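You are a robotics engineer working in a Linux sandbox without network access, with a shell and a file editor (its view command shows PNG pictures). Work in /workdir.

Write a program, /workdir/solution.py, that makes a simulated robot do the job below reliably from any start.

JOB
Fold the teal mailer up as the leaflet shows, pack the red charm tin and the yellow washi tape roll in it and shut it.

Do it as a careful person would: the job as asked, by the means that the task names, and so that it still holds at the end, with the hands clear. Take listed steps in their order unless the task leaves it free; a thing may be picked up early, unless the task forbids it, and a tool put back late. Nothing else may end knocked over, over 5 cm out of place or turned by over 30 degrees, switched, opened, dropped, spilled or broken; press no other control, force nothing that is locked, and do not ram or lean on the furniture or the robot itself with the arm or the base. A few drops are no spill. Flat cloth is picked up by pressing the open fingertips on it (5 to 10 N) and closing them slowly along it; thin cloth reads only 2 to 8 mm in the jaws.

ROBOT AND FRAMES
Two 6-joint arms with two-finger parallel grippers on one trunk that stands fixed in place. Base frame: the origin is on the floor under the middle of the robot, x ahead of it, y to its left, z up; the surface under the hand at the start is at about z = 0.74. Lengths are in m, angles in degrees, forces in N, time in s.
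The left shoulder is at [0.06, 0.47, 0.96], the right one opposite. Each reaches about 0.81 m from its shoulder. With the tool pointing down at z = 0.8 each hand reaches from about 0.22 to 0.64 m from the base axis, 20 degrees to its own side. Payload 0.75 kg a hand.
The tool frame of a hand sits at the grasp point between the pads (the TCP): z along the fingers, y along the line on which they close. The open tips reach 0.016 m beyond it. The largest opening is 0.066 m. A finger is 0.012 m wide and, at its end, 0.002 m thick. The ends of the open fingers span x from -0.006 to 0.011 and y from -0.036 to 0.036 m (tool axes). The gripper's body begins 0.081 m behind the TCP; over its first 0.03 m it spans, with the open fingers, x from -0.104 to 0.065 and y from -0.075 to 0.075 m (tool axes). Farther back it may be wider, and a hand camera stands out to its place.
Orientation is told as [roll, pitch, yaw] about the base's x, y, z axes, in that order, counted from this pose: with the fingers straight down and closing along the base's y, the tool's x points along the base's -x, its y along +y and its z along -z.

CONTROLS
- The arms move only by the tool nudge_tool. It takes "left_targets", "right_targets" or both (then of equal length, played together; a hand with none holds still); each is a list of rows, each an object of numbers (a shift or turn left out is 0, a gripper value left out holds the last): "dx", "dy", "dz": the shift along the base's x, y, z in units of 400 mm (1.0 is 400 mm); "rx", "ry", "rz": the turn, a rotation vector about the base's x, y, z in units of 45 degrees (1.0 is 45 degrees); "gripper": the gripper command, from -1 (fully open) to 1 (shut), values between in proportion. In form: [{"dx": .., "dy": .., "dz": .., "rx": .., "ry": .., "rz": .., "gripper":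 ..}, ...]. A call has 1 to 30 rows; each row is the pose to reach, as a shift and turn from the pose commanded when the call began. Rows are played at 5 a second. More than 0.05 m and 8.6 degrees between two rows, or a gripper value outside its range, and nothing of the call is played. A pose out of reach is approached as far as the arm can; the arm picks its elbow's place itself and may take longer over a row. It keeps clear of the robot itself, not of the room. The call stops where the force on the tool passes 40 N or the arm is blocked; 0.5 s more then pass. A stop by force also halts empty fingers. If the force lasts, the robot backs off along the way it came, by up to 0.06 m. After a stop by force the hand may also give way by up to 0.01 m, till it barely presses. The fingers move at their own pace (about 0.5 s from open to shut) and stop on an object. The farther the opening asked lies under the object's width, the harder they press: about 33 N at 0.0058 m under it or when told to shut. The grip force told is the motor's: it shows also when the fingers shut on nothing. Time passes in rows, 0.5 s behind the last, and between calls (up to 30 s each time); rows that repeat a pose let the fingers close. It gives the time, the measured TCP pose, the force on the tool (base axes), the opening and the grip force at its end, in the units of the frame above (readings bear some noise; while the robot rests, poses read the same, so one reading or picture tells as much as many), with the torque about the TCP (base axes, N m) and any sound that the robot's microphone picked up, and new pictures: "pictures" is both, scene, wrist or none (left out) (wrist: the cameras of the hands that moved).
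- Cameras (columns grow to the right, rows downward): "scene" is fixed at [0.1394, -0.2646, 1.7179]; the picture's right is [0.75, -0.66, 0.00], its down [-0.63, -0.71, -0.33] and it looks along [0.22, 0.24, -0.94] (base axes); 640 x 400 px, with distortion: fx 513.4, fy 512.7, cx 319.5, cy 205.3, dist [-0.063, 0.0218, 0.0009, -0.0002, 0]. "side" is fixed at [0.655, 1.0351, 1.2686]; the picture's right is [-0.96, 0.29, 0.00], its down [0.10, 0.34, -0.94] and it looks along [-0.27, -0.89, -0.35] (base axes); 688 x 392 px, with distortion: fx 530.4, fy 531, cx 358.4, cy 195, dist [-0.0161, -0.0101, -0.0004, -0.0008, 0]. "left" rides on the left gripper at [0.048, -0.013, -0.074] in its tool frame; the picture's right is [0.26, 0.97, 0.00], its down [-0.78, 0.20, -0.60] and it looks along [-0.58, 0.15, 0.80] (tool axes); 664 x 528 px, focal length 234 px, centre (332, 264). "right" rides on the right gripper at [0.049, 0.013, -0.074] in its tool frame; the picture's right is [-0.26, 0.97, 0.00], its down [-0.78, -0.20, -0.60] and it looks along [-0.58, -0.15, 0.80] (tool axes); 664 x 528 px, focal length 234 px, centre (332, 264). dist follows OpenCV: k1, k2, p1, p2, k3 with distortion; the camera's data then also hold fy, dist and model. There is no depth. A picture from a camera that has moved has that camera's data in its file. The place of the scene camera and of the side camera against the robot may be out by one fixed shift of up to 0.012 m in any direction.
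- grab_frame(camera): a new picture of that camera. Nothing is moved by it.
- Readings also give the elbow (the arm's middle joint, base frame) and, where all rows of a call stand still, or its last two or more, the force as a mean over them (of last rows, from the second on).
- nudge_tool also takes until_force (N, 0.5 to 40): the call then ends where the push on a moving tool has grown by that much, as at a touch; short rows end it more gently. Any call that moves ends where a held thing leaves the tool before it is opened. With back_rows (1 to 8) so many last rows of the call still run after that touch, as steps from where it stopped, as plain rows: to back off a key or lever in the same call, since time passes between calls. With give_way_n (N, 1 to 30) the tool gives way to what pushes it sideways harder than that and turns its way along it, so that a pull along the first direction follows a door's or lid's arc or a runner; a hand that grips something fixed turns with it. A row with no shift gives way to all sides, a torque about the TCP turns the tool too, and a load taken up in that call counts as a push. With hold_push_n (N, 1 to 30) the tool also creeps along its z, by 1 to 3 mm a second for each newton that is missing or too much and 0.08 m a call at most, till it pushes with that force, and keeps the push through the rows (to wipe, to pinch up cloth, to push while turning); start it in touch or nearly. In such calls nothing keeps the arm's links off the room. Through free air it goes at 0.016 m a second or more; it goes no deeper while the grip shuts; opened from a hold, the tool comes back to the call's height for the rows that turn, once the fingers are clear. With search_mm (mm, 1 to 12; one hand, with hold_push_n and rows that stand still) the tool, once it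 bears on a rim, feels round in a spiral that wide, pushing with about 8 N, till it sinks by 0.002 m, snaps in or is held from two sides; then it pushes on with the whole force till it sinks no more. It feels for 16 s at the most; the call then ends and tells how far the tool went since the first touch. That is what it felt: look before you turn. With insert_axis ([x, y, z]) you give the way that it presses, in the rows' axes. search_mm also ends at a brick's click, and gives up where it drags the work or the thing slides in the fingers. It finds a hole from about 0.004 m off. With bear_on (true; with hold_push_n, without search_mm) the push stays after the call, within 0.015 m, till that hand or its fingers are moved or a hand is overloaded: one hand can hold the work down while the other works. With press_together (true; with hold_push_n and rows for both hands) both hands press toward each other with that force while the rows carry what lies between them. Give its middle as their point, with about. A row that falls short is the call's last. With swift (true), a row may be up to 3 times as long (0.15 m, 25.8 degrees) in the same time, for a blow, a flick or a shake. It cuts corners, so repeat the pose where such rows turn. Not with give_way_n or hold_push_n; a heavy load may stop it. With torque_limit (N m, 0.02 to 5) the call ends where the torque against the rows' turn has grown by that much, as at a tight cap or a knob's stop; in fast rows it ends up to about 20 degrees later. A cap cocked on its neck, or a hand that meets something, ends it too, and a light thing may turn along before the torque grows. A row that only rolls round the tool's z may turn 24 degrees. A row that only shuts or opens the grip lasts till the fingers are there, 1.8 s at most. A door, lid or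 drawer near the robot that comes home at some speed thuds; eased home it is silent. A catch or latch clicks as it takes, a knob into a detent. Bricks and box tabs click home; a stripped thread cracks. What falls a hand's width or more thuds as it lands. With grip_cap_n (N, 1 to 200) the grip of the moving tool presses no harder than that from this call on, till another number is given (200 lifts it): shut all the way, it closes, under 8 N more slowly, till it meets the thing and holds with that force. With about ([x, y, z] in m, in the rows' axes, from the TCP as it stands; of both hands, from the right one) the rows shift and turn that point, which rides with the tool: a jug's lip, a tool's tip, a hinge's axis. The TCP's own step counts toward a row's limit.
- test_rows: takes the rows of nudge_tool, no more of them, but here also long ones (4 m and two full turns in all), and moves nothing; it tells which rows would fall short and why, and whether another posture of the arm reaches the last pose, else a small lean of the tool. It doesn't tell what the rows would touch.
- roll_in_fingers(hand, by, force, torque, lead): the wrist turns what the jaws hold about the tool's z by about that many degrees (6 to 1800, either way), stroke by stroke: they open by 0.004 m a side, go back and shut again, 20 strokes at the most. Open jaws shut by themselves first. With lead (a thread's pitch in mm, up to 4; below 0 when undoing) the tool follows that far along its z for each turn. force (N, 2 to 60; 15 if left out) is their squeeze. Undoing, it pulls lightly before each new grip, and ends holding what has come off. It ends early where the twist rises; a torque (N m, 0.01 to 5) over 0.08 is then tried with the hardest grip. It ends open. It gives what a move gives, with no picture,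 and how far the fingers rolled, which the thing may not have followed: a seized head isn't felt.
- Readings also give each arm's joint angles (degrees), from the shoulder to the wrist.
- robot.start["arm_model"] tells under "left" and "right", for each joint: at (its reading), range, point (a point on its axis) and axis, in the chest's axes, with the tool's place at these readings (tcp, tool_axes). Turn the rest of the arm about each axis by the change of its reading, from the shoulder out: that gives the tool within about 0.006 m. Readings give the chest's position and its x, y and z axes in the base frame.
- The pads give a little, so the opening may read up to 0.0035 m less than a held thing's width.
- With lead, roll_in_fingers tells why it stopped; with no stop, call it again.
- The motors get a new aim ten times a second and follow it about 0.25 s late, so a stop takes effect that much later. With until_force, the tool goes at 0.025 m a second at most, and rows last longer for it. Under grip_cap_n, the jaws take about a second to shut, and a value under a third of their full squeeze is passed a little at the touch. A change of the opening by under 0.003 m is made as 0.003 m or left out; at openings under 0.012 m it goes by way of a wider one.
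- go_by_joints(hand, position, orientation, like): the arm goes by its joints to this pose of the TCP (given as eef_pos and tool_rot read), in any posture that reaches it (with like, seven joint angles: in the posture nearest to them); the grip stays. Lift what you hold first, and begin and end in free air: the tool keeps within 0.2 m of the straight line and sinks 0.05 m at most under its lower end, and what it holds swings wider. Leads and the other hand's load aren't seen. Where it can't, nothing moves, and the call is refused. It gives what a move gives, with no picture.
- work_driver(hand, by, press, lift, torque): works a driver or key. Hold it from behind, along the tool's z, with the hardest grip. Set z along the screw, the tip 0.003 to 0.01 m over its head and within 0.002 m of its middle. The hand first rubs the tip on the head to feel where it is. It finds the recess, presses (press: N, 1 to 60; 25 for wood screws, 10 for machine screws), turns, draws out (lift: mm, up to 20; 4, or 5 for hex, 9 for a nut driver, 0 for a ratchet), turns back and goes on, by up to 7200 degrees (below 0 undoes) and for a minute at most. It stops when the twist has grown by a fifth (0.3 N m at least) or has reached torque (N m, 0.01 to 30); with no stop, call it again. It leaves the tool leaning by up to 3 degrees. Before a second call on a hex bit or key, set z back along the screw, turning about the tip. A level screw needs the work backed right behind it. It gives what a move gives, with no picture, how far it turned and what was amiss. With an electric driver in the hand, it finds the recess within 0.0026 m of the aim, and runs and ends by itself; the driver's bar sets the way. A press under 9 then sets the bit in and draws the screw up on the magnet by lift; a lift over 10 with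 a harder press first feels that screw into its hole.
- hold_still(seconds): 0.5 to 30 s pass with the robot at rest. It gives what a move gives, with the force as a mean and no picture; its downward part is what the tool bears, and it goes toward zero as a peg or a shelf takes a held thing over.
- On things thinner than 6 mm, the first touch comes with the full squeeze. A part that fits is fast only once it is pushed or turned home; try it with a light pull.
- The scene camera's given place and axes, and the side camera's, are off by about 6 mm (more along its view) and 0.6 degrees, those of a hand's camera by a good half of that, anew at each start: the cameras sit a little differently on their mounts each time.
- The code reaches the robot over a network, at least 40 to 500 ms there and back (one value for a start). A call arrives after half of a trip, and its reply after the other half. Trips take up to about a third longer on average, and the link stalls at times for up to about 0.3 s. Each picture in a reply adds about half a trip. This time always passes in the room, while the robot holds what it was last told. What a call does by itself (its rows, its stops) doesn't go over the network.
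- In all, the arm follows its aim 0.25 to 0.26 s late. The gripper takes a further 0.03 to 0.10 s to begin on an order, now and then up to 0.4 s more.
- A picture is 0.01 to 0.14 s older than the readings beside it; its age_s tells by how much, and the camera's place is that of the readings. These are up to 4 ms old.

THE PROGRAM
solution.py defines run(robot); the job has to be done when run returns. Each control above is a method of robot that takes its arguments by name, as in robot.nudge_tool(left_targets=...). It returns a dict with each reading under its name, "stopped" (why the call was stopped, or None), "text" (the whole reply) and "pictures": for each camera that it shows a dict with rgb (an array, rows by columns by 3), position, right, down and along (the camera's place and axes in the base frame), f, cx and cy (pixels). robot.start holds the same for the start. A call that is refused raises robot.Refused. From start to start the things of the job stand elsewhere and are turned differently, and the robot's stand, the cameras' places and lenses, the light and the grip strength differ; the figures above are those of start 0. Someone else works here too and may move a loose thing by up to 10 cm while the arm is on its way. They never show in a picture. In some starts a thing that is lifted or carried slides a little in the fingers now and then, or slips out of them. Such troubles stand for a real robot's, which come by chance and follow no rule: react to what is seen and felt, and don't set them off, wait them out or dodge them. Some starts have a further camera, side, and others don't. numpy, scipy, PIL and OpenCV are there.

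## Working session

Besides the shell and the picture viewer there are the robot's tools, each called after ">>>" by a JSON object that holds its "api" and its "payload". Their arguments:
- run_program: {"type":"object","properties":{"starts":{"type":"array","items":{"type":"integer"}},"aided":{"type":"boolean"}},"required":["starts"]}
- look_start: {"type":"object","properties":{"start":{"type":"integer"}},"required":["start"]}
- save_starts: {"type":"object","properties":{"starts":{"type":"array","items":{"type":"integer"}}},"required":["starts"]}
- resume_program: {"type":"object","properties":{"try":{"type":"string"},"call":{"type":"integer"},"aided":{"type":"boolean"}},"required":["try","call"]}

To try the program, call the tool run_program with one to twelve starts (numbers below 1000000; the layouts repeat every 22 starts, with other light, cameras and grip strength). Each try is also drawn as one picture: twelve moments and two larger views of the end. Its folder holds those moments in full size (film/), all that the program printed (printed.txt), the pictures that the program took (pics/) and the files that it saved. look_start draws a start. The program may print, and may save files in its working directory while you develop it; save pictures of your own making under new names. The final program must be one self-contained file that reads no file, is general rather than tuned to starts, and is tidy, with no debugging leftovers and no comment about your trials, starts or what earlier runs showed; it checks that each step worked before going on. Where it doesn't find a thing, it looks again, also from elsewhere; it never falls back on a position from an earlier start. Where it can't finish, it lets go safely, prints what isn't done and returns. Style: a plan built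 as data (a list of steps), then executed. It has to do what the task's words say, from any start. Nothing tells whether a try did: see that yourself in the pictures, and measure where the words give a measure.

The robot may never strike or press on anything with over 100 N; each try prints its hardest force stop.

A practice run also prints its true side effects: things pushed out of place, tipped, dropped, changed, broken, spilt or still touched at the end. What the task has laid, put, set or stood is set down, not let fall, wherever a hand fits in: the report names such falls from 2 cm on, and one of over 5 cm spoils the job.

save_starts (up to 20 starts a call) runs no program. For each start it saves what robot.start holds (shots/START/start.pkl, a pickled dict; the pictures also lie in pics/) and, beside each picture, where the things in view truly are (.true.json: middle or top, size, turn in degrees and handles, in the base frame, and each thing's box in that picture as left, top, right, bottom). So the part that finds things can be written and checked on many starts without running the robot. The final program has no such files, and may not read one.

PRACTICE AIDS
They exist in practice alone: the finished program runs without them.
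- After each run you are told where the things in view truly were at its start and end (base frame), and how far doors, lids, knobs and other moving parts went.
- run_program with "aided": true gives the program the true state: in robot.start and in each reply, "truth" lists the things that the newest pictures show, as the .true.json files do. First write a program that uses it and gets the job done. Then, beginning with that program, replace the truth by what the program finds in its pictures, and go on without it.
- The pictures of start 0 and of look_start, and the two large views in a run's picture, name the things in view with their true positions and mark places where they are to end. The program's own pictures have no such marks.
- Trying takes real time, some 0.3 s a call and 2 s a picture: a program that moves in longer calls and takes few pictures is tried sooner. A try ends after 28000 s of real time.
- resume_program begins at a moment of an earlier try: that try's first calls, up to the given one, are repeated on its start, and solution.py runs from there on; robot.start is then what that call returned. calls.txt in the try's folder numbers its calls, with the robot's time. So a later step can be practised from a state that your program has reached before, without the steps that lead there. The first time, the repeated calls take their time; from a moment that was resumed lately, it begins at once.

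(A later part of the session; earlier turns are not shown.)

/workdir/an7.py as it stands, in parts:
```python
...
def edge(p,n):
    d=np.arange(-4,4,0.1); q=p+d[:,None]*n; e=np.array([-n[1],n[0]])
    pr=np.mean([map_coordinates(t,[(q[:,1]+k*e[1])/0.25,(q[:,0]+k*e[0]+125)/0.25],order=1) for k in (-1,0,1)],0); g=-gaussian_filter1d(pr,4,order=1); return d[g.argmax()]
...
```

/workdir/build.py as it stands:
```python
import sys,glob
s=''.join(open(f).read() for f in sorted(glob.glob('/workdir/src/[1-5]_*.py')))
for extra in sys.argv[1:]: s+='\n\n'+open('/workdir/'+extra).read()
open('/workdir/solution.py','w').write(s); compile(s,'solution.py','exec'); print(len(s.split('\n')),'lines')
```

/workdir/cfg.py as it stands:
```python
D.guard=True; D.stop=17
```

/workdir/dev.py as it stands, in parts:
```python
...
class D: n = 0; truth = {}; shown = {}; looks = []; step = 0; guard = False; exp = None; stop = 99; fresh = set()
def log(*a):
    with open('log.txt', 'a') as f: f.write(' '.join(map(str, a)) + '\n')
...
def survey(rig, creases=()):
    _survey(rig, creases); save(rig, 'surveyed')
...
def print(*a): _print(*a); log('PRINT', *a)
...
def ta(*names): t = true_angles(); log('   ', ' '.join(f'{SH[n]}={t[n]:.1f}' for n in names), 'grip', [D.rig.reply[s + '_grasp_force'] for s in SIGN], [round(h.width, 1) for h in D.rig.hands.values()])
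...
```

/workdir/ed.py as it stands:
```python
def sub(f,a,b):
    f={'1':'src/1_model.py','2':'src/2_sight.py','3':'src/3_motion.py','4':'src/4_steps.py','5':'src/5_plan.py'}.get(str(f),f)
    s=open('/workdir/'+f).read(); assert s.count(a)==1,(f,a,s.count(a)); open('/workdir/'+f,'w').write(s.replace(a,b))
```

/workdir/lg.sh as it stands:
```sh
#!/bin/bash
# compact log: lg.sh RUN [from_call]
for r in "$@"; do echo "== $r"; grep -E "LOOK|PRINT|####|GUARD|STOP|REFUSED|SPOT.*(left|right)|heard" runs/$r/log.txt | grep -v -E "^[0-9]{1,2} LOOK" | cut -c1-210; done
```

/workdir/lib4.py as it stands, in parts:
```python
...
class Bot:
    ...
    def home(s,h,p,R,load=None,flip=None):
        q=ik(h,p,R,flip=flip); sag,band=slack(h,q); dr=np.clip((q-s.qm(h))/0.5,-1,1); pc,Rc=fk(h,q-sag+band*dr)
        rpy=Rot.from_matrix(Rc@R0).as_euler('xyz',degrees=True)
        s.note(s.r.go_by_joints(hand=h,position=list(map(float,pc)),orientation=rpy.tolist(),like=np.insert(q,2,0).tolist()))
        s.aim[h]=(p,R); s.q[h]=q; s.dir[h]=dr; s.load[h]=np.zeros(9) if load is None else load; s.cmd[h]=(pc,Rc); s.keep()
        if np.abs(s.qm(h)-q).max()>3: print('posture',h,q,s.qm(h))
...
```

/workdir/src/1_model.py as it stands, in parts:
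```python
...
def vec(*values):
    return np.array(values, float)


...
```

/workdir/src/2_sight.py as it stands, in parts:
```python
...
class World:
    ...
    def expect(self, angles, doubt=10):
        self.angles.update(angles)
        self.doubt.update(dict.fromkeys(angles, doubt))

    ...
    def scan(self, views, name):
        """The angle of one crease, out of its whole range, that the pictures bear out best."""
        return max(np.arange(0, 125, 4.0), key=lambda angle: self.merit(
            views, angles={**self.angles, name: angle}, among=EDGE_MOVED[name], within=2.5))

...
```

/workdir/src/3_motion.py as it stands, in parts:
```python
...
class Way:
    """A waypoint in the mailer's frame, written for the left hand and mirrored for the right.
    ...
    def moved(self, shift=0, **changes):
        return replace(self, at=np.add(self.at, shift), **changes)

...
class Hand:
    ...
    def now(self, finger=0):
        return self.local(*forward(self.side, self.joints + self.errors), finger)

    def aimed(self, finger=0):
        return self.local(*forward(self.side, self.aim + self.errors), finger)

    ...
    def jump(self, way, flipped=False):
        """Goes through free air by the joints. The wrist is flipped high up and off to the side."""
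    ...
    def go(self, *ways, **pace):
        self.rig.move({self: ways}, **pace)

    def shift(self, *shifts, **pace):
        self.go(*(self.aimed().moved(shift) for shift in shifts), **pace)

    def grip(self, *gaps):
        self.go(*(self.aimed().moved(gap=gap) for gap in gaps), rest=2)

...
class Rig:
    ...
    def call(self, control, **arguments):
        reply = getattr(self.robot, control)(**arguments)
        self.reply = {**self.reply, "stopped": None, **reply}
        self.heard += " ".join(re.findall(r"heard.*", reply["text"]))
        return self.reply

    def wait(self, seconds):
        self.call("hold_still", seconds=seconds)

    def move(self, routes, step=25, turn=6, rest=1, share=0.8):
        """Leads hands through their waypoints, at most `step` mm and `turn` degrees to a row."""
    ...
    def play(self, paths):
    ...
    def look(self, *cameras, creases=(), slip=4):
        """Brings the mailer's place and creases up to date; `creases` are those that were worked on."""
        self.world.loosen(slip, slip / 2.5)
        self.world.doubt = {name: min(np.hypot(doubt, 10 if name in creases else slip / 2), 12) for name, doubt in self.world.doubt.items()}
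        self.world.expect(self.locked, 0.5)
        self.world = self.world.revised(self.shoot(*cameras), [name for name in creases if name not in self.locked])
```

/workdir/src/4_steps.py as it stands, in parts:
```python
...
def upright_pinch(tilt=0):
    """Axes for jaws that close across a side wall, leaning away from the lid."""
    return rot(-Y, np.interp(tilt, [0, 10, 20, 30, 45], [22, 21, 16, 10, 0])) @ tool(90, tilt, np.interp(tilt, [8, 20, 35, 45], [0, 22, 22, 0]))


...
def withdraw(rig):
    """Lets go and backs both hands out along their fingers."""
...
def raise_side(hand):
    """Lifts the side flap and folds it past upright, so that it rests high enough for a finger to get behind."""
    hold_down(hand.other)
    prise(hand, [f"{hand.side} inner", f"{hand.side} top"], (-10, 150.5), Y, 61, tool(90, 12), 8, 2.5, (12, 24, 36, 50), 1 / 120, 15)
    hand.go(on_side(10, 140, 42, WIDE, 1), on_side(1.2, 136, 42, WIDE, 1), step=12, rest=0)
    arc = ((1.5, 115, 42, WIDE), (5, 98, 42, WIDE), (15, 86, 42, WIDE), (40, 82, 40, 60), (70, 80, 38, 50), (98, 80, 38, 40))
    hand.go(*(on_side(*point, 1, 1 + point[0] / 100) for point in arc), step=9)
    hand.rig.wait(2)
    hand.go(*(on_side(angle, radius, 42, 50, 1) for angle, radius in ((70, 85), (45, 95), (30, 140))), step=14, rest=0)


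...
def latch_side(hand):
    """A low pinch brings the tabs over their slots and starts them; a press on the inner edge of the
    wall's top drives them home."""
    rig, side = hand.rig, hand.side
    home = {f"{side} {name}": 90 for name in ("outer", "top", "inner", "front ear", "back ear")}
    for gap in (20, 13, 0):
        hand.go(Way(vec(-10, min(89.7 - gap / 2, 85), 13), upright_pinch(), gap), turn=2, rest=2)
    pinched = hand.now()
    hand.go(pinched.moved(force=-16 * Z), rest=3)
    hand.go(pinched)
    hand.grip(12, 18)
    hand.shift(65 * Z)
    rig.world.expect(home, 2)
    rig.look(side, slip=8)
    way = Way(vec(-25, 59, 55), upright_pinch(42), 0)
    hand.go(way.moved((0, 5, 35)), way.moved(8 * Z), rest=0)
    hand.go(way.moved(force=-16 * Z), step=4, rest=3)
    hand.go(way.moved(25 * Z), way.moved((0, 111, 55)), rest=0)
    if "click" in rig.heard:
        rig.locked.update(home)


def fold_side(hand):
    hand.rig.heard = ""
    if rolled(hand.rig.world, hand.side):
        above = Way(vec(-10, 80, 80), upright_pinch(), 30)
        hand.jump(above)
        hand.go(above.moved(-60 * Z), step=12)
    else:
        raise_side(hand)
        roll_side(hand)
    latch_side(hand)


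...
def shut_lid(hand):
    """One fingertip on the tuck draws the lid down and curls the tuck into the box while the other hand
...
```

```bash
cd /workdir
python3 - <<'E'
from ed import sub
sub(3,"def move(self, routes, step=25, turn=6, rest=1, share=0.8):","def move(self, routes, step=25, turn=6, rest=1, share=0.8, **options):")
sub(3,"self.play({hand: path + path[-1:] * rest for hand, path in paths.items()})","self.play({hand: path + path[-1:] * rest for hand, path in paths.items()}, options)")
sub(3,'''    def play(self, paths):
        while any(paths.values()):
            reply, played = self.call("nudge_tool", **{f"{hand.side}_targets": hand.rows(path[:30]) for hand, path in paths.items()}), 30
''','''    def play(self, paths, options):
        while any(paths.values()):
            rows = {f"{hand.side}_targets": hand.rows(path[:30]) for hand, path in paths.items()}
            reply, played = self.call("nudge_tool", **rows, **options), 30
''')
sub(3,'''    def grip(self, *gaps):
        self.go(*(self.aimed().moved(gap=gap) for gap in gaps), rest=2)''','''    def grip(self, *gaps, **options):
        self.go(*(self.aimed().moved(gap=gap) for gap in gaps), rest=2, **options)''')
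E
cat > x1.py <<'E'
def exp(rig):
    hand=rig.hands['left']; N=('left outer','left top','left inner')
    way=Way(vec(-8,85,24),upright_pinch(),24)
    hand.jump(way.moved(65*Z)); hand.go(way.moved(50*Z),way,step=12,rest=2); log(hand.now().at); ta(*N)
    hand.grip(0); ta(*N)
    hand.grip(0,grip_cap_n=CAP); ta(*N)
    for z,f in ((0,6),(-3,10),(-6,14),(-10,16)):
        hand.go(way.moved(z*Z,gap=0,force=-f*Z),step=3,rest=2); ta(*N); log(hand.now().at)
    hand.go(hand.now().moved(force=-4*Z)); hand.grip(50,grip_cap_n=200); ta(*N)
    hand.shift((-20,0,65)); ta(*N)
    way = Way(vec(-25, 59, 55), upright_pinch(42), 0)
    hand.go(way.moved((0, 5, 35)), way.moved(8 * Z), rest=0)
    for f in (6,12,16,20): hand.go(way.moved(force=-f * Z), step=4, rest=3); ta(*N)
    hand.go(way.moved(25 * Z), way.moved((0, 111, 55)), rest=0); ta(*N)
D.exp=exp; CAP=9
E
echo 056_start19/state318.pkl >> resume.txt; python3 build.py dev.py cfg.py x1.py
```

```text
1512 lines
```

>>> {"api": "resume_program", "payload": {"try": "056_start19", "call": 318, "aided": true}}

```text
start 19: the program ran to its end; ended at 566 s after 20 calls; force stops 0; side effects: none; picture: runs/060_start19/film.png
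truly, at the start (base frame, m): teal mailer middle [0.351, 0.036, 0.741], turned -95.0 degrees; red charm tin middle [0.399, -0.3, 0.749], turned -104.0 degrees; teal mailer inside top [0.355, 0.035, 0.743], turned -95.0 degrees; yellow washi tape roll middle [0.412, 0.369, 0.748], turned -105.0 degrees; teal mailer left wall top middle [0.363, 0.186, 0.741], turned to 0.0 degrees (shut 90.0, open 0.0); teal mailer left inner wall middle [0.366, 0.218, 0.741], turned to 0.0 degrees (shut 90.0, open 0.0); teal mailer left outer wall middle [0.361, 0.153, 0.741], turned to -0.0 degrees (shut 90.0, open 0.0); teal mailer left back ear middle [0.444, 0.138, 0.741], turned to 0.0 degrees (shut 90.0, open 0.0); teal mailer left front ear middle [0.275, 0.152, 0.741], turned to -0.0 degrees (shut 90.0, open 0.0); teal mailer left lid wing middle [0.53, 0.12, 0.741], turned to 0.0 degrees (shut 90.0, open 0.0); teal mailer back wall middle [0.437, 0.029, 0.741], turned to -0.0 degrees (shut 90.0, open 0.0); teal mailer front wall middle [0.265, 0.043, 0.741], turned to 0.0 degrees (shut 90.0, open 0.0); teal mailer right wall top middle [0.338, -0.115, 0.741], turned to 0.0 degrees (shut 90.0, open 0.0); teal mailer right inner wall middle [0.336, -0.147, 0.741], turned to 0.0 degrees (shut 90.0, open 0.0); teal mailer right outer wall middle [0.341, -0.082, 0.741], turned to -0.0 degrees (shut 90.0, open 0.0); teal mailer right front ear middle [0.257, -0.067, 0.741], turned to -0.0 degrees (shut 90.0, open 0.0)
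truly, at the end (base frame, m): teal mailer middle [0.418, -0.01, 0.741], turned -89.0 degrees; red charm tin middle [0.369, -0.355, 0.749], turned -104.0 degrees; teal mailer inside top [0.422, -0.01, 0.743], turned -89.0 degrees; yellow washi tape roll middle [0.412, 0.369, 0.748], turned -105.0 degrees; teal mailer left lid wing middle [0.475, 0.09, 0.856], turned to 1.3 degrees (shut 90.0, open 0.0); teal mailer left wall top middle [0.416, 0.076, 0.8], turned to 93.6 degrees (shut 90.0, open 0.0); teal mailer left outer wall middle [0.416, 0.079, 0.771], turned to 89.5 degrees (shut 90.0, open 0.0); teal mailer left front ear middle [0.384, 0.075, 0.77], turned to 89.5 degrees (shut 90.0, open 0.0); teal mailer right inner wall middle [0.422, -0.193, 0.742], turned to 0.1 degrees (shut 90.0, open 0.0); teal mailer right lid wing middle [0.479, -0.107, 0.856], turned to 0.9 degrees (shut 90.0, open 0.0); teal mailer left inner wall middle [0.417, 0.072, 0.771], turned to 85.7 degrees (shut 90.0, open 0.0); teal mailer left back ear middle [0.449, 0.076, 0.77], turned to 89.5 degrees (shut 90.0, open 0.0); teal mailer right wall top middle [0.421, -0.161, 0.742], turned to -0.1 degrees (shut 90.0, open 0.0); teal mailer right outer wall middle [0.421, -0.128, 0.742], turned to 0.0 degrees (shut 90.0, open 0.0); teal mailer right front ear middle [0.387, -0.094, 0.77], turned to 92.5 degrees (shut 90.0, open 0.0); teal mailer right back ear middle [0.452, -0.098, 0.77], turned to 81.1 degrees (shut 90.0, open 0.0)
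truly, parts that move: teal mailer left wall top turns from 90 (shut) to 0 (open) degrees: 0 at the start, 0 to 94.3 on the way, 93.6 at the end; teal mailer left inner wall turns from 90 (shut) to 0 (open) degrees: 0 at the start, 0 to 109.1 on the way, 85.7 at the end; teal mailer left outer wall turns from 90 (shut) to 0 (open) degrees: -0 at the start, -0 to 90.5 on the way, 89.5 at the end; teal mailer left back ear turns from 90 (shut) to 0 (open) degrees: 0 at the start, 0 to 90.1 on the way, 89.5 at the end; teal mailer left front ear turns from 90 (shut) to 0 (open) degrees: -0 at the start, -0 to 90.1 on the way, 89.5 at the end; teal mailer left lid wing turns from 90 (shut) to 0 (open) degrees: 0 at the start, 0 to 1.4 on the way, 1.3 at the end; teal mailer back wall turns from 90 (shut) to 0 (open) degrees: -0 at the start, -0 to 88.7 on the way, 88.7 at the end; teal mailer front wall turns from 90 (shut) to 0 (open) degrees: 0 at the start, 0 to 88.6 on the way, 88 at the end
```

```bash
cd /workdir; cut -c1-140 runs/060_start19/log.txt
```

```text
322 541s exp/jump left | 1,0,-1  | F=89 B=85 eLF=90 eLB=90 oL=90 tL=70 iL=109 eRF=93 eRB=81 
323 543s run/exp l:e(0,0,1) w24 3N | 1,0,-1  |  
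[-8. 85. 25.]
    oL=89.8 tL=69.6 iL=109.1 grip [0.0, 0.0] [24.1, 65.8]
324 545s exp/grip l:e(0,0,0) w8 4N | 1,-2,0  | tL=74 iL=106 
    oL=89.8 tL=74.4 iL=105.9 grip [26.6, 0.0] [8.4, 65.8]
325 546s exp/grip l:e(0,0,0) w9 4N | 1,-2,0  |  
    oL=89.8 tL=74.4 iL=105.8 grip [9.5, 0.1] [8.7, 65.8]
326 547s run/exp l:e(0,0,-1) w9 13N | 1,-2,0  | B=87 tL=80 iL=100 heard: click, click 
    oL=89.7 tL=80.3 iL=100.0 grip [9.4, 0.1] [9.0, 65.8]
[-8. 85. 23.]
327 549s run/exp l:e(-2,1,-7) w9 12N | 0,-1,-1  |  
    oL=89.6 tL=81.4 iL=98.9 grip [6.7, 0.0] [9.0, 65.8]
[-10.  86.  14.]
328 550s run/exp l:e(-4,1,-10) w9 14N | 0,-1,-1  |  
    oL=89.6 tL=81.8 iL=98.6 grip [8.0, 0.1] [9.0, 65.8]
[-12.  86.   8.]
329 551s run/exp l:e(-4,2,-8) w9 21N | -1,0,0  | F=87 tL=82 
    oL=90.0 tL=81.9 iL=98.5 grip [8.4, 0.0] [9.0, 65.8]
[-12.  87.   6.]
330 553s run/exp l:e(0,0,0) w9 12N | -1,0,0  |  
331 554s exp/grip l:e(1,0,1) w50 3N | 1,-15,1  | B=89 iL=97 
    oL=89.6 tL=82.0 iL=97.3 grip [0.0, 0.1] [50.4, 65.8]
332 555s run/exp l:e(0,0,1) w50 10N | 0,-14,2  |  
    oL=89.6 tL=82.0 iL=97.3 grip [0.1, 0.0] [50.4, 65.8]
333 558s run/exp l:e(0,1,1) w0 8N | 0,-14,2  |  
334 560s run/exp l:e(2,-2,4) w0 15N | 0,-14,2  | tL=93 iL=88 
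    oL=90.5 tL=92.8 iL=87.6 grip [20.3, 0.1] [0.0, 65.8]
335 561s run/exp l:e(2,-2,4) w0 23N | 0,-14,2  |  
    oL=90.4 tL=94.1 iL=86.4 grip [19.6, 0.1] [0.0, 65.8]
336 562s run/exp l:e(2,-2,3) w0 31N | 0,-14,2  |  
    oL=90.5 tL=94.3 iL=86.2 grip [20.2, 0.0] [0.0, 65.8]
337 564s run/exp l:e(2,-2,3) w0 34N | 0,-14,2  |  
    oL=90.4 tL=94.3 iL=86.1 grip [20.0, 0.0] [0.0, 65.8]
338 566s run/exp l:e(1,1,0) w0 8N | -3,-10,1  | iL=86 
    oL=89.5 tL=93.6 iL=85.7 grip [20.1, 0.0] [0.0, 65.8]
```

```bash
cd /workdir
python3 - <<'E'
from ed import sub
sub(3,'''    def grip(self, *gaps, **options):
        self.go(*(self.aimed().moved(gap=gap) for gap in gaps), rest=2, **options)''','''    def grip(self, gap, squeeze=200):
        self.go(self.aimed().moved(gap=gap), rest=2, grip_cap_n=squeeze)''')
sub(4,'''    """A low pinch brings the tabs over their slots and starts them; a press on the inner edge of the
    wall's top drives them home."""''','''    """A low pinch brings the tabs over their slots and, eased and slid down, draws them in; a press on the
    inner edge of the wall's top seats it."""''')
sub(4,'''    for gap in (20, 13, 0):
        hand.go(Way(vec(-10, min(89.7 - gap / 2, 85), 13), upright_pinch(), gap), turn=2, rest=2)
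    pinched = hand.now()
    hand.go(pinched.moved(force=-16 * Z), rest=3)
    hand.go(pinched)
    hand.grip(12, 18)
    hand.shift(65 * Z)
''','''    for gap in (20, 13, 0):
        hand.go(Way(vec(-6, min(89.7 - gap / 2, 85), 19), upright_pinch(), gap), turn=2, rest=2)
    hand.grip(0, squeeze=9)
    way = hand.now()
    hand.go(way.moved(force=-7 * Z), way.moved(-3 * Z, force=-10 * Z), step=3, rest=3)
    hand.go(hand.now())
    hand.grip(14)
    hand.go(way.moved(gap=14), way.moved(gap=44), way.moved(gap=44), way.moved(60 * Z))
''')
sub(4,"hand.go(way.moved(force=-16 * Z), step=4, rest=3)","hand.go(way.moved(force=-14 * Z), step=4, rest=3)")
sub(4,"above = Way(vec(-10, 80, 80), upright_pinch(), 30)\n        hand.jump(above)\n        hand.go(above.moved(-60 * Z), step=12)","above = Way(vec(-6, 76, 85), upright_pinch(), 40)\n        hand.jump(above)\n        hand.go(above, above.moved(-66 * Z), step=12)")
sub(4,"(12, 24, 36, 50), 1 / 120, 15)","(12, 24, 36, 50), 1 / 120, 10)")
E
echo 056_start19/state261.pkl >> resume.txt; python3 build.py dev.py cfg.py
```

```text
1496 lines
```

>>> {"api": "resume_program", "payload": {"try": "056_start19", "call": 261, "aided": true}}

```text
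start 19: the program ran to its end; ended at 814 s after 214 calls; force stops 0; side effects: none; picture: runs/061_start19/film.png
truly, at the start (base frame, m): teal mailer middle [0.351, 0.036, 0.741], turned -95.0 degrees; red charm tin middle [0.399, -0.3, 0.749], turned -104.0 degrees; teal mailer inside top [0.355, 0.035, 0.743], turned -95.0 degrees; yellow washi tape roll middle [0.412, 0.369, 0.748], turned -105.0 degrees; teal mailer left wall top middle [0.363, 0.186, 0.741], turned to 0.0 degrees (shut 90.0, open 0.0); teal mailer left inner wall middle [0.366, 0.218, 0.741], turned to 0.0 degrees (shut 90.0, open 0.0); teal mailer left outer wall middle [0.361, 0.153, 0.741], turned to -0.0 degrees (shut 90.0, open 0.0); teal mailer left back ear middle [0.444, 0.138, 0.741], turned to 0.0 degrees (shut 90.0, open 0.0); teal mailer left front ear middle [0.275, 0.152, 0.741], turned to -0.0 degrees (shut 90.0, open 0.0); teal mailer left lid wing middle [0.53, 0.12, 0.741], turned to 0.0 degrees (shut 90.0, open 0.0); teal mailer back wall middle [0.437, 0.029, 0.741], turned to -0.0 degrees (shut 90.0, open 0.0); teal mailer front wall middle [0.265, 0.043, 0.741], turned to 0.0 degrees (shut 90.0, open 0.0); teal mailer right wall top middle [0.338, -0.115, 0.741], turned to 0.0 degrees (shut 90.0, open 0.0); teal mailer right inner wall middle [0.336, -0.147, 0.741], turned to 0.0 degrees (shut 90.0, open 0.0); teal mailer right outer wall middle [0.341, -0.082, 0.741], turned to -0.0 degrees (shut 90.0, open 0.0); teal mailer right front ear middle [0.257, -0.067, 0.741], turned to -0.0 degrees (shut 90.0, open 0.0)
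truly, at the end (base frame, m): teal mailer middle [0.358, 0.001, 0.741], turned -90.0 degrees; red charm tin middle [0.359, -0.022, 0.752], turned 0.0 degrees; teal mailer inside top [0.362, 0.001, 0.743], turned -90.0 degrees; yellow washi tape roll middle [0.36, 0.044, 0.751], turned 166.0 degrees; teal mailer left lid wing middle [0.396, 0.077, 0.857], turned to 92.1 degrees (shut 90.0, open 0.0); teal mailer left wall top middle [0.359, 0.086, 0.8], turned to 92.7 degrees (shut 90.0, open 0.0); teal mailer right lid wing middle [0.395, -0.076, 0.857], turned to 92.3 degrees (shut 90.0, open 0.0); teal mailer right wall top middle [0.357, -0.085, 0.8], turned to 92.1 degrees (shut 90.0, open 0.0); teal mailer left outer wall middle [0.359, 0.089, 0.771], turned to 89.5 degrees (shut 90.0, open 0.0); teal mailer left front ear middle [0.327, 0.086, 0.77], turned to 89.5 degrees (shut 90.0, open 0.0); teal mailer right outer wall middle [0.357, -0.088, 0.771], turned to 89.5 degrees (shut 90.0, open 0.0); teal mailer left inner wall middle [0.359, 0.082, 0.771], turned to 86.6 degrees (shut 90.0, open 0.0); teal mailer right front ear middle [0.326, -0.084, 0.77], turned to 89.5 degrees (shut 90.0, open 0.0); teal mailer right inner wall middle [0.357, -0.081, 0.771], turned to 87.2 degrees (shut 90.0, open 0.0); teal mailer left back ear middle [0.391, 0.086, 0.77], turned to 89.5 degrees (shut 90.0, open 0.0); teal mailer right back ear middle [0.389, -0.085, 0.77], turned to 89.5 degrees (shut 90.0, open 0.0)
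truly, parts that move: teal mailer left wall top turns from 90 (shut) to 0 (open) degrees: 0 at the start, -0.2 to 94.1 on the way, 92.7 at the end; teal mailer left inner wall turns from 90 (shut) to 0 (open) degrees: 0 at the start, 0 to 110.2 on the way, 86.6 at the end; teal mailer left outer wall turns from 90 (shut) to 0 (open) degrees: -0 at the start, -0 to 90.8 on the way, 89.5 at the end; teal mailer left back ear turns from 90 (shut) to 0 (open) degrees: 0 at the start, 0 to 93.9 on the way, 89.5 at the end; teal mailer left front ear turns from 90 (shut) to 0 (open) degrees: -0 at the start, -0 to 101 on the way, 89.5 at the end; teal mailer left lid wing turns from 90 (shut) to 0 (open) degrees: 0 at the start, 0 to 157.5 on the way, 92.1 at the end; teal mailer back wall turns from 90 (shut) to 0 (open) degrees: -0 at the start, -0 to 90.2 on the way, 89.2 at the end; teal mailer front wall turns from 90 (shut) to 0 (open) degrees: 0 at the start, 0 to 89.5 on the way, 89.5 at the end
finished
```

```bash
cd /workdir; ./lg.sh 061_start19; grep -E "latch" runs/061_start19/log.txt | cut -c1-140; grep -E "===" runs/061_start19/log.txt | tr '\n' ' '
```

```text
== 061_start19
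##### 10 roll the left side wall in
270 LOOK l 416,1,1 err [-1.5, 0.6, 0.6] ag [0.93] 0.5s tL=-1(-0) iL=-0(0)
280 LOOK l 416,3,0 err [-1.2, 0.6, 0.5] ag [0.94] 0.4s tL=-4(3) iL=21(14)
296 504s fold_side/latch_side l:e(0,1,1) w20 1N | 10,-1,0 tilt2 | tL=82 iL=85 STOP stopped in row 3 (left hand): the held thing left the tool; the commanded pose is now the measured o
301 510s fold_side/latch_side l:e(0,0,0) w9 24N | 9,-2,-1  | B=87 tL=81 iL=99 heard: click, click 
305 LOOK l 424,3,-1 err [-0.6, 2.4, 0.4] ag [0.8] 0.2s tL=90(81) iL=90(98) wL=-4(1)
315 LOOK slr 423,2,0 err [-0.9, -0.6, -0.1] ag [0.88, 0.83, 0.73] 0.7s oL=90(90) tL=90(93) iL=90(86)
##### 11 roll the right side wall in
321 LOOK r 422,2,0 err [-1.6, 0.1, 0.0] ag [0.88] 0.6s tR=0(-0) iR=0(0)
331 LOOK r 422,0,0 err [-1.8, 0.0, 0.0] ag [0.93] 0.6s tR=-4(5) iR=18(10)
347 590s fold_side/latch_side r:e(0,1,2) w20 5N | 12,0,-1  | eRF=90 tR=74 iR=98 STOP stopped in row 3 (right hand): the held thing left the tool; the commanded pose is now the measured 
356 LOOK r 432,0,1 err [-0.6, -1.0, 1.0] ag [0.74] 0.2s tR=90(79) iR=90(100) wR=-2(1)
358 607s fold_side/latch_side r:e(0,0,-2) w0 29N | 1,1,-1  | B=89 tR=94 iR=86 heard: click, click 
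366 LOOK slr 432,1,1 err [-0.1, 0.7, 0.5] ag [0.81, 0.9, 0.71] 0.8s oR=90(90) tR=90(93) iR=90(86)
##### 12 pack the red charm tin
366 SPOT red left 0.41 370,-348 err 1,8
374 SPOT red right 0.89 368,-355 err 0,0
386 LOOK slr 355,1,0 err [-0.2, 0.8, 0.3] ag [0.71, 0.84, 0.7] 0.7s 
394 SPOT red right 0.90 368,-355 err 0,0
396 SPOT red right 0.90 369,-356 err 0,-1
408 LOOK slr 355,1,0 err [-0.4, 1.1, 0.3] ag [0.72, 0.86, 0.76] 0.7s 
408 SPOT red left 0.54 356,-24 err 0,-2
##### 13 pack the yellow washi tape roll
412 SPOT yel left 0.74 407,370 err -5,0
412 SPOT yel left 0.74 407,370 err -5,0
414 SPOT yel left 0.96 410,371 err -2,2
426 LOOK slr 354,1,0 err [-0.6, 1.0, 0.3] ag [0.71, 0.88, 0.73] 0.7s 
426 SPOT yel right 0.63 356,50 err -2,7
##### 14 crease the tuck flap
439 LOOK slr 357,2,0 err [-1.1, 0.5, 0.2] ag [0.78, 0.84, 0.7] 1.2s T=61
##### 15 fold the left wing in
457 LOOK slr 357,1,0 err [-0.9, 0.5, 0.3] ag [0.69, 0.79, 0.61] 1.0s wL=108(92)
   GUARD left wing
##### 16 fold the right wing in
475 LOOK slr 357,1,0 err [-1.4, 0.2, -0.1] ag [0.73, 0.76, 0.56] 1.2s wR=92(92)
PRINT finished
296 504s fold_side/latch_side l:e(0,1,1) w20 1N | 10,-1,0 tilt2 | tL=82 iL=85 STOP stopped in row 3 (left hand): the held thing left the too
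297 505s fold_side/latch_side l:e(0,2,-2) w20 8N | 10,-1,0  |  
298 506s fold_side/latch_side l:e(-1,0,-2) w13 10N | 9,-2,0  | tL=71 iL=104 
299 507s fold_side/latch_side l:e(-1,0,-2) w8 12N | 9,-2,0  | oL=90 iL=110 
300 509s latch_side/grip l:e(-1,0,-2) w8 10N | 9,-2,0  |  
301 510s fold_side/latch_side l:e(0,0,0) w9 24N | 9,-2,-1  | B=87 tL=81 iL=99 heard: click, click 
302 512s fold_side/latch_side l:e(0,0,0) w9 5N | 9,-2,-1  |  
303 513s latch_side/grip l:e(0,0,1) w14 4N | 9,-2,-1  |  
304 515s fold_side/latch_side l:e(-2,0,-3) w44 6N | 9,-2,-1  |  
306 518s fold_side/latch_side l:e(-1,1,-3) w0 7N | 1,-2,0  |  
307 520s fold_side/latch_side l:e(0,0,-3) w0 27N | 1,-2,0  | tL=94 iL=86 
308 522s fold_side/latch_side l:e(1,2,-4) w0 9N | 0,0,1  |  
347 590s fold_side/latch_side r:e(0,1,2) w20 5N | 12,0,-1  | eRF=90 tR=74 iR=98 STOP stopped in row 3 (right hand): the held thing left the 
348 591s fold_side/latch_side r:e(0,2,-2) w20 10N | 12,0,-1  |  
349 593s fold_side/latch_side r:e(0,-1,-1) w14 9N | 12,-1,-1  | tR=71 iR=102 
350 594s fold_side/latch_side r:e(0,-2,-2) w8 11N | 11,1,0  | tR=74 iR=107 
351 595s latch_side/grip r:e(0,-1,-2) w9 11N | 11,1,0  |  
352 597s fold_side/latch_side r:e(1,0,2) w9 29N | 11,0,0  | tR=78 iR=102 
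353 598s fold_side/latch_side r:e(1,0,0) w9 6N | 12,1,0  |  
354 600s latch_side/grip r:e(0,-1,1) w14 4N | 11,1,0  | iR=100 
355 602s fold_side/latch_side r:e(-1,1,-3) w44 6N | 11,1,0  |  
357 605s fold_side/latch_side r:e(0,1,-2) w0 8N | 1,1,-1  |  
358 607s fold_side/latch_side r:e(0,0,-2) w0 29N | 1,1,-1  | B=89 tR=94 iR=86 heard: click, click 
359 609s fold_side/latch_side r:e(0,1,-3) w0 9N | 0,0,-1  |  
=== 305 looked === 315 surveyed === 356 looked === 366 surveyed === 386 surveyed === 408 surveyed === 426 surveyed === 439 surveyed === 457 surveyed === 475 surveyed 
```

```bash
cd /workdir
python3 - <<'E'
from ed import sub
sub(4,'''    for gap in (20, 13, 0):
        hand.go(Way(vec(-6, min(89.7 - gap / 2, 85), 19), upright_pinch(), gap), turn=2, rest=2)
    hand.grip(0, squeeze=9)
    way = hand.now()
''','''    for gap in (20, 13, 0, 15):
        hand.go(Way(vec(-10, min(89.7 - gap / 2, 85), 19), upright_pinch(), gap), turn=2, rest=2)
    rig.world.expect(home, 2)
    rig.look(side, slip=10)
    hand.go(Way(vec(-7, 85, 21), upright_pinch()), step=6)
    hand.grip(0)
    hand.grip(0, squeeze=9)
    way = hand.now()
''')
sub(4,'''way.moved(60 * Z))
    rig.world.expect(home, 2)
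    rig.look(side, slip=8)
''','''way.moved(60 * Z))
    rig.look(side, slip=6)
''')
E
cat > x1.py <<'E'
def exp(rig):
    hand=rig.hands['right']
    try: shut_lid(hand)
    except Failed as e: print(e); withdraw(rig)
    rig.world.expect({'lid':90,'tuck':90}); survey(rig,['lid','tuck']); rig.wait(20); survey(rig,['lid','tuck'])
D.exp=exp
E
echo 061_start19/state475.pkl >> resume.txt; python3 build.py dev.py cfg.py x1.py
```

```text
1507 lines
```

>>> {"api": "resume_program", "payload": {"try": "061_start19", "call": 475, "aided": true}}

```text
start 19: the program ran to its end; ended at 881 s after 30 calls; force stops 0; side effects: none; picture: runs/062_start19/film.png
truly, at the start (base frame, m): teal mailer middle [0.351, 0.036, 0.741], turned -95.0 degrees; red charm tin middle [0.399, -0.3, 0.749], turned -104.0 degrees; teal mailer inside top [0.355, 0.035, 0.743], turned -95.0 degrees; yellow washi tape roll middle [0.412, 0.369, 0.748], turned -105.0 degrees; teal mailer left wall top middle [0.363, 0.186, 0.741], turned to 0.0 degrees (shut 90.0, open 0.0); teal mailer left inner wall middle [0.366, 0.218, 0.741], turned to 0.0 degrees (shut 90.0, open 0.0); teal mailer left outer wall middle [0.361, 0.153, 0.741], turned to -0.0 degrees (shut 90.0, open 0.0); teal mailer left back ear middle [0.444, 0.138, 0.741], turned to 0.0 degrees (shut 90.0, open 0.0); teal mailer left front ear middle [0.275, 0.152, 0.741], turned to -0.0 degrees (shut 90.0, open 0.0); teal mailer left lid wing middle [0.53, 0.12, 0.741], turned to 0.0 degrees (shut 90.0, open 0.0); teal mailer back wall middle [0.437, 0.029, 0.741], turned to -0.0 degrees (shut 90.0, open 0.0); teal mailer front wall middle [0.265, 0.043, 0.741], turned to 0.0 degrees (shut 90.0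, open 0.0); teal mailer right wall top middle [0.338, -0.115, 0.741], turned to 0.0 degrees (shut 90.0, open 0.0); teal mailer right inner wall middle [0.336, -0.147, 0.741], turned to 0.0 degrees (shut 90.0, open 0.0); teal mailer right outer wall middle [0.341, -0.082, 0.741], turned to -0.0 degrees (shut 90.0, open 0.0); teal mailer right front ear middle [0.257, -0.067, 0.741], turned to -0.0 degrees (shut 90.0, open 0.0)
truly, at the end (base frame, m): teal mailer middle [0.352, -0.004, 0.741], turned -92.0 degrees; red charm tin middle [0.353, -0.027, 0.752], turned -1.0 degrees; teal mailer inside top [0.356, -0.005, 0.743], turned -92.0 degrees; yellow washi tape roll middle [0.355, 0.039, 0.751], turned 165.0 degrees; teal mailer right wall top middle [0.35, -0.09, 0.8], turned to 92.1 degrees (shut 90.0, open 0.0); teal mailer right lid wing middle [0.347, -0.081, 0.814], turned to 92.1 degrees (shut 90.0, open 0.0); teal mailer left wall top middle [0.354, 0.081, 0.8], turned to 92.6 degrees (shut 90.0, open 0.0); teal mailer left lid wing middle [0.351, 0.072, 0.814], turned to 92.0 degrees (shut 90.0, open 0.0); teal mailer right outer wall middle [0.35, -0.093, 0.771], turned to 89.5 degrees (shut 90.0, open 0.0); teal mailer right front ear middle [0.319, -0.089, 0.769], turned to 89.5 degrees (shut 90.0, open 0.0); teal mailer right inner wall middle [0.35, -0.086, 0.771], turned to 87.2 degrees (shut 90.0, open 0.0); teal mailer left outer wall middle [0.354, 0.084, 0.771], turned to 89.6 degrees (shut 90.0, open 0.0); teal mailer left front ear middle [0.323, 0.081, 0.769], turned to 89.5 degrees (shut 90.0, open 0.0); teal mailer right back ear middle [0.381, -0.09, 0.769], turned to 89.5 degrees (shut 90.0, open 0.0); teal mailer left inner wall middle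 [0.354, 0.077, 0.771], turned to 86.7 degrees (shut 90.0, open 0.0); teal mailer left back ear middle [0.385, 0.08, 0.769], turned to 89.5 degrees (shut 90.0, open 0.0)
truly, parts that move: teal mailer left wall top turns from 90 (shut) to 0 (open) degrees: 0 at the start, -0.2 to 94.1 on the way, 92.6 at the end; teal mailer left inner wall turns from 90 (shut) to 0 (open) degrees: 0 at the start, 0 to 110.2 on the way, 86.7 at the end; teal mailer left outer wall turns from 90 (shut) to 0 (open) degrees: -0 at the start, -0 to 90.8 on the way, 89.6 at the end; teal mailer left back ear turns from 90 (shut) to 0 (open) degrees: 0 at the start, 0 to 93.9 on the way, 89.5 at the end; teal mailer left front ear turns from 90 (shut) to 0 (open) degrees: -0 at the start, -0 to 101 on the way, 89.5 at the end; teal mailer left lid wing turns from 90 (shut) to 0 (open) degrees: 0 at the start, 0 to 157.5 on the way, 92 at the end; teal mailer back wall turns from 90 (shut) to 0 (open) degrees: -0 at the start, -0 to 91.3 on the way, 91.3 at the end; teal mailer front wall turns from 90 (shut) to 0 (open) degrees: 0 at the start, 0 to 91.3 on the way, 91.3 at the end
```

```bash
cd /workdir; cut -c1-170 runs/062_start19/log.txt
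```

```text
479 816s shut_lid/jump right | 1,0,0  | F=90 B=89 T=60 eLF=90 eLB=90 oL=90 tL=93 iL=87 wL=92 eRF=90 eRB=90 oR=90 tR=92 iR=87 wR=92 
480 819s exp/shut_lid r:e(-1,-1,1) w62 12N | 1,0,0  |  
481 823s exp/shut_lid r:e(-1,-1,1) w62 6N | 2,0,0  | B=91 Lid=49 T=82 
482 825s shut_lid/jump left | 2,0,0  |  
483 826s exp/shut_lid l:e(-2,-1,1) w0 9N | 2,0,0  |  
484 828s hold/touch l:e(0,-1,2) w0 8N | 2,0,0  | T=80 
485 829s hold/touch l:e(3,-1,4) w0 14N | 2,0,0  | Lid=55 T=74 
486 831s exp/shut_lid l:e(-3,0,-7) w0 16N r:e(13,9,-5) w46 12N | 2,0,0  | Lid=84 T=59 
487 834s exp/shut_lid l:e(-3,0,-8) w0 16N r:e(14,8,-2) w46 4N | 2,0,0  | T=56 
488 835s exp/shut_lid l:e(-3,0,-8) w0 16N r:e(-3,2,-7) w64 6N | 2,0,0  | T=52 
489 837s leave/release l:e(0,-1,0) w0 6N | 2,0,0  |  
490 840s shut_lid/leave l:e(1,0,0) w0 8N | 2,0,0  |  
491 842s exp/shut_lid r:e(8,1,6) w66 24N | 2,0,0  | F=91 Lid=87 T=36 
492 850s exp/shut_lid  | 2,0,0  | T=34 
493 853s exp/shut_lid r:e(0,-1,0) w66 8N | -5,-5,-2  | Lid=54 T=50 
494 854s stand_off/jump left | -5,-5,-2  |  
495 856s stand_off/grip l:e(-1,0,0) w66 7N | -5,-5,-2  |  
496 857s stand_off/jump right | -5,-5,-2  |  
499 LOOK slr 351,-4,-1 err [-1.5, 0.4, 0.8] ag [0.69, 0.78, 0.58] 1.0s Lid=97 T=62
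=== 499 surveyed
500 879s run/exp  | 1,0,-1  |  
501 880s stand_off/jump left | 1,0,-1  |  
502 880s stand_off/jump right | 1,0,-1  |  
505 LOOK slr 351,-4,-1 err [-1.4, 0.3, 0.8] ag [0.69, 0.72, 0.72] 1.0s Lid=99 T=59
=== 505 surveyed
```

```bash
cd /workdir
cat dry.py | cut -c1-260
```

```text
import glob,sys,pickle,json,inspect
exec(''.join(open(f).read() for f in sorted(glob.glob('/workdir/src/[1-5]_*.py'))))
np.set_printoptions(precision=0,suppress=True,linewidth=200)
from scipy.spatial import cKDTree
def surf(c,n=7):
    s=np.linspace(0,1,n)[:,None,None,None]; return np.unique((c[:,None]*s+c*(1-s)).reshape(-1,3).round(1),axis=0)
from functools import lru_cache
@lru_cache(None)
def shape(side,w):
    a=w/2; y=-13*SIGN[side]
    F=[np.vstack([cuboid((-3,7),(s*a,s*(a+2)),(16,)),cuboid((-30,20),(s*(a+7),s*(a+33)),(-60,-80))]) for s in (1,-1)]
    return [surf(b) for b in F+[cuboid((-22,22),(-75,75),(-100,-78)),cuboid((-28,28),(-25,25),(-215,-81)),cuboid((-108,-40),(-23,23),(-148,-98)),cuboid((25,65),(y-10,y+10),(-92,-68))]]
def parts(side,q,w):
    p,R=forward(side,q); return [b@R.T+p for b in shape(side,round(w))]+[surf(b,7) for b in bodies(side,q,w)[6:]]
PN=['fing','fing','rail','neck','motor','cam','upper','fore']
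def panel_clear(P,world,angles):
    o,R=world.frame(); P=(P-o)@R; best=(999,'')
    for name,faces,(A,t) in zip(NAMES,SLABS,fold(angles).values()):
        d=(((P-t)@A)@faces[:,:3].T+faces[:,3]).max(1).min(); best=min(best,(d,name))
    return best
def slab_clear(P): return np.maximum(P[:,0]-180,np.maximum(P[:,2]-833,780-P[:,2])).min()
def where():
    st=[f.function for f in inspect.stack(0)]; skip={'where','note','check','nudge_tool','go_by_joints','call','play','move','go','swing','jump','shift','grip','touch','hold','release','<lambda>','<genexpr>'}
    return '/'.join([s for s in st if s not in skip][:2][::-1])
LO=vec(-180,-105,-100,-175,-105,-175); HI=vec(180,70,178,175,126,175)
class Fake:
    class Refused(Exception): pass
    def __init__(s,start):
        s.start=start; s.q={h:joints_read(start,h) for h in SIGN}; s.w={h:66. for h in SIGN}; s.seen={}; s.after={}; s.t=0
    def reply(s):
        r={'text':'','stopped':None}
        for h in SIGN:
            p,R=forward(h,s.q[h]); r[h+'_eef_pos']=p/1000; r[h+'_tool_rot']=Rotation.from_matrix(R@DOWN).as_euler('xyz',degrees=True); r[h+'_joint angles']=np.insert(s.q[h],2,0); r[h+'_width']=s.w[h]/1000
        return r
    def note(s,kind,val,txt=''):
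        k=(where(),kind)
        if k not in s.seen or val<s.seen[k][0]: s.seen[k]=(val,txt)
    def check(s,h,q,jump):
        P=parts(h,q,s.w[h]); w=s.rig.world; o=[x for x in SIGN if x!=h][0]; tag='J ' if jump else ''
        m=np.minimum(q-LO,HI-q)
        if m.min()<8: s.note(tag+h[0]+' joint',m.min(),str(q))
        if not jump and abs(q[4])<15: s.note(h[0]+' q6',abs(q[4]))
        d=np.linalg.norm(chain(h,q)[1][3]-shoulder(h))
        if d>560: s.note(tag+h[0]+' reach',-d)
        for k in range(0 if jump else 2,6):
            d,n=panel_clear(P[k],w,w.angles)
            if not jump: d,n=max((d,n),panel_clear(P[k],w,{**w.angles,**s.after}))
            if d<(14 if jump else 6): s.note(tag+h[0]+' panel',d,PN[k]+' '+n)
            z=P[k][:,2].min()-TABLE
            if z<15: s.note(tag+h[0]+' table',z,PN[k])
        for k in range(6):
            d=slab_clear(P[k])
            if d<12: s.note(tag+h[0]+' slab',d,PN[k])
        d=cKDTree(np.vstack(P)).query(np.vstack(parts(o,s.q[o],s.w[o])))[0].min()
        if d<20: s.note(tag+'arms',d)
    def go_by_joints(s,hand,position,orientation,like):
        q=np.delete(like,2); n=int(np.abs(q-s.q[hand]).max()/12)+2
        for t in np.linspace(0,1,n)[1:]: s.check(hand,s.q[hand]*(1-t)+q*t,True)
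        s.t+=1.2+np.abs(q-s.q[hand]).max()/60; s.q[hand]=q; return s.reply()
    def nudge_tool(s,**kw):
        for k,rows in kw.items():
            h=k[:-8]; a=np.array([[0]*6]+[[r[x] for x in ('dx','dy','dz','rx','ry','rz')] for r in rows])
            dp=np.linalg.norm(np.diff(a[:,:3],axis=0),axis=1).max()*400; Rs=[rot(x*45) for x in a[:,3:]]; da=max(np.linalg.norm(turn_between(x,y)) for x,y in zip(Rs,Rs[1:]))
            if dp>45 or da>8.3: s.note('rows',-da,f'{dp:.0f}mm {da:.1f}deg')
        for i in range(len(rows)):
            for k,rows in kw.items():
                h=k[:-8]; s.q[h]=TRACE[h][i]
                if 'gripper' in rows[i]: s.w[h]=(1-rows[i]['gripper'])*33
                if i%3==2 or i==len(rows)-1: s.check(h,s.q[h],False)
        s.t+=len(rows)/5+0.8; return s.reply()
    def hold_still(s,seconds): s.t+=seconds; return s.reply()
TRACE={}; rows0=Hand.rows
def rows(self,targets):
    q=self.aim; TRACE[self.side]=[]
    for t in targets: q=inverse(self.side,t.p,t.R,q); TRACE[self.side].append(q)
    return rows0(self,targets)
Hand.rows=rows
def look(self,*cams,creases=(),slip=0): self.robot.t+=0.8*len(cams)
Rig.look=look; Rig.shoot=lambda self,*c:[None]*len(c)
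AT={}
World.spot=lambda self,v,th: Sighting(1,*AT[th])
def check_held(hand,thing):
    p,R=forward(hand.side,hand.aim); AT[thing]=(tuple((p+R@(FINGERTIP+hand.mirror@Y*GRIPS[thing].offset))[:2]),0)
def dry(i,first=1,last=99,show=True):
    r=pickle.load(open(f'/workdir/shots/{i}/start.pkl','rb')); T={x['name']:x for f in glob.glob(f'/workdir/shots/{i}/pics/*.true.json') for x in json.load(open(f))['things']}
    f=Fake(r); rig=f.rig=Rig(f); m=T['teal mailer']; rig.world.state[PLACE]=*np.array(m['centre'][:2])*1000,m['yaw']+90; rig.views=[None]
    for th in (TIN,TAPE): AT[th]=(tuple(np.array(T[th.name]['centre'][:2])*1000),T[th.name]['yaw'])
    for h in rig.hands.values(): h.jump(h.fixed(vec(320, 290, 200), tool(90, 15, -90)))
    for k,st in enumerate(PLAN[1:last],1):
        if k<first:
            rig.world.expect(st.folds)
            if st.station is not None: rig.world.suppose(st.station)
            if k==first-1: survey(rig); f.seen={}
            continue
        if 'out of the way' in st.name and st.done(rig): continue
        f.after=st.folds; t=f.t
        if st.station is not None: bring(rig,st.station)
        st.act(rig); rig.world.expect(st.folds); survey(rig)
        if show: print(k,st.name,round(f.t-t))
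        for (wh,kind),(v,txt) in f.seen.items(): print('   ','' if show else i,wh.replace('dry/','').replace('<module>/',''),kind,round(v),txt)
        f.seen={}
    return f.t
if __name__=='__main__':
    print(dry(*map(int,sys.argv[1:])))
```

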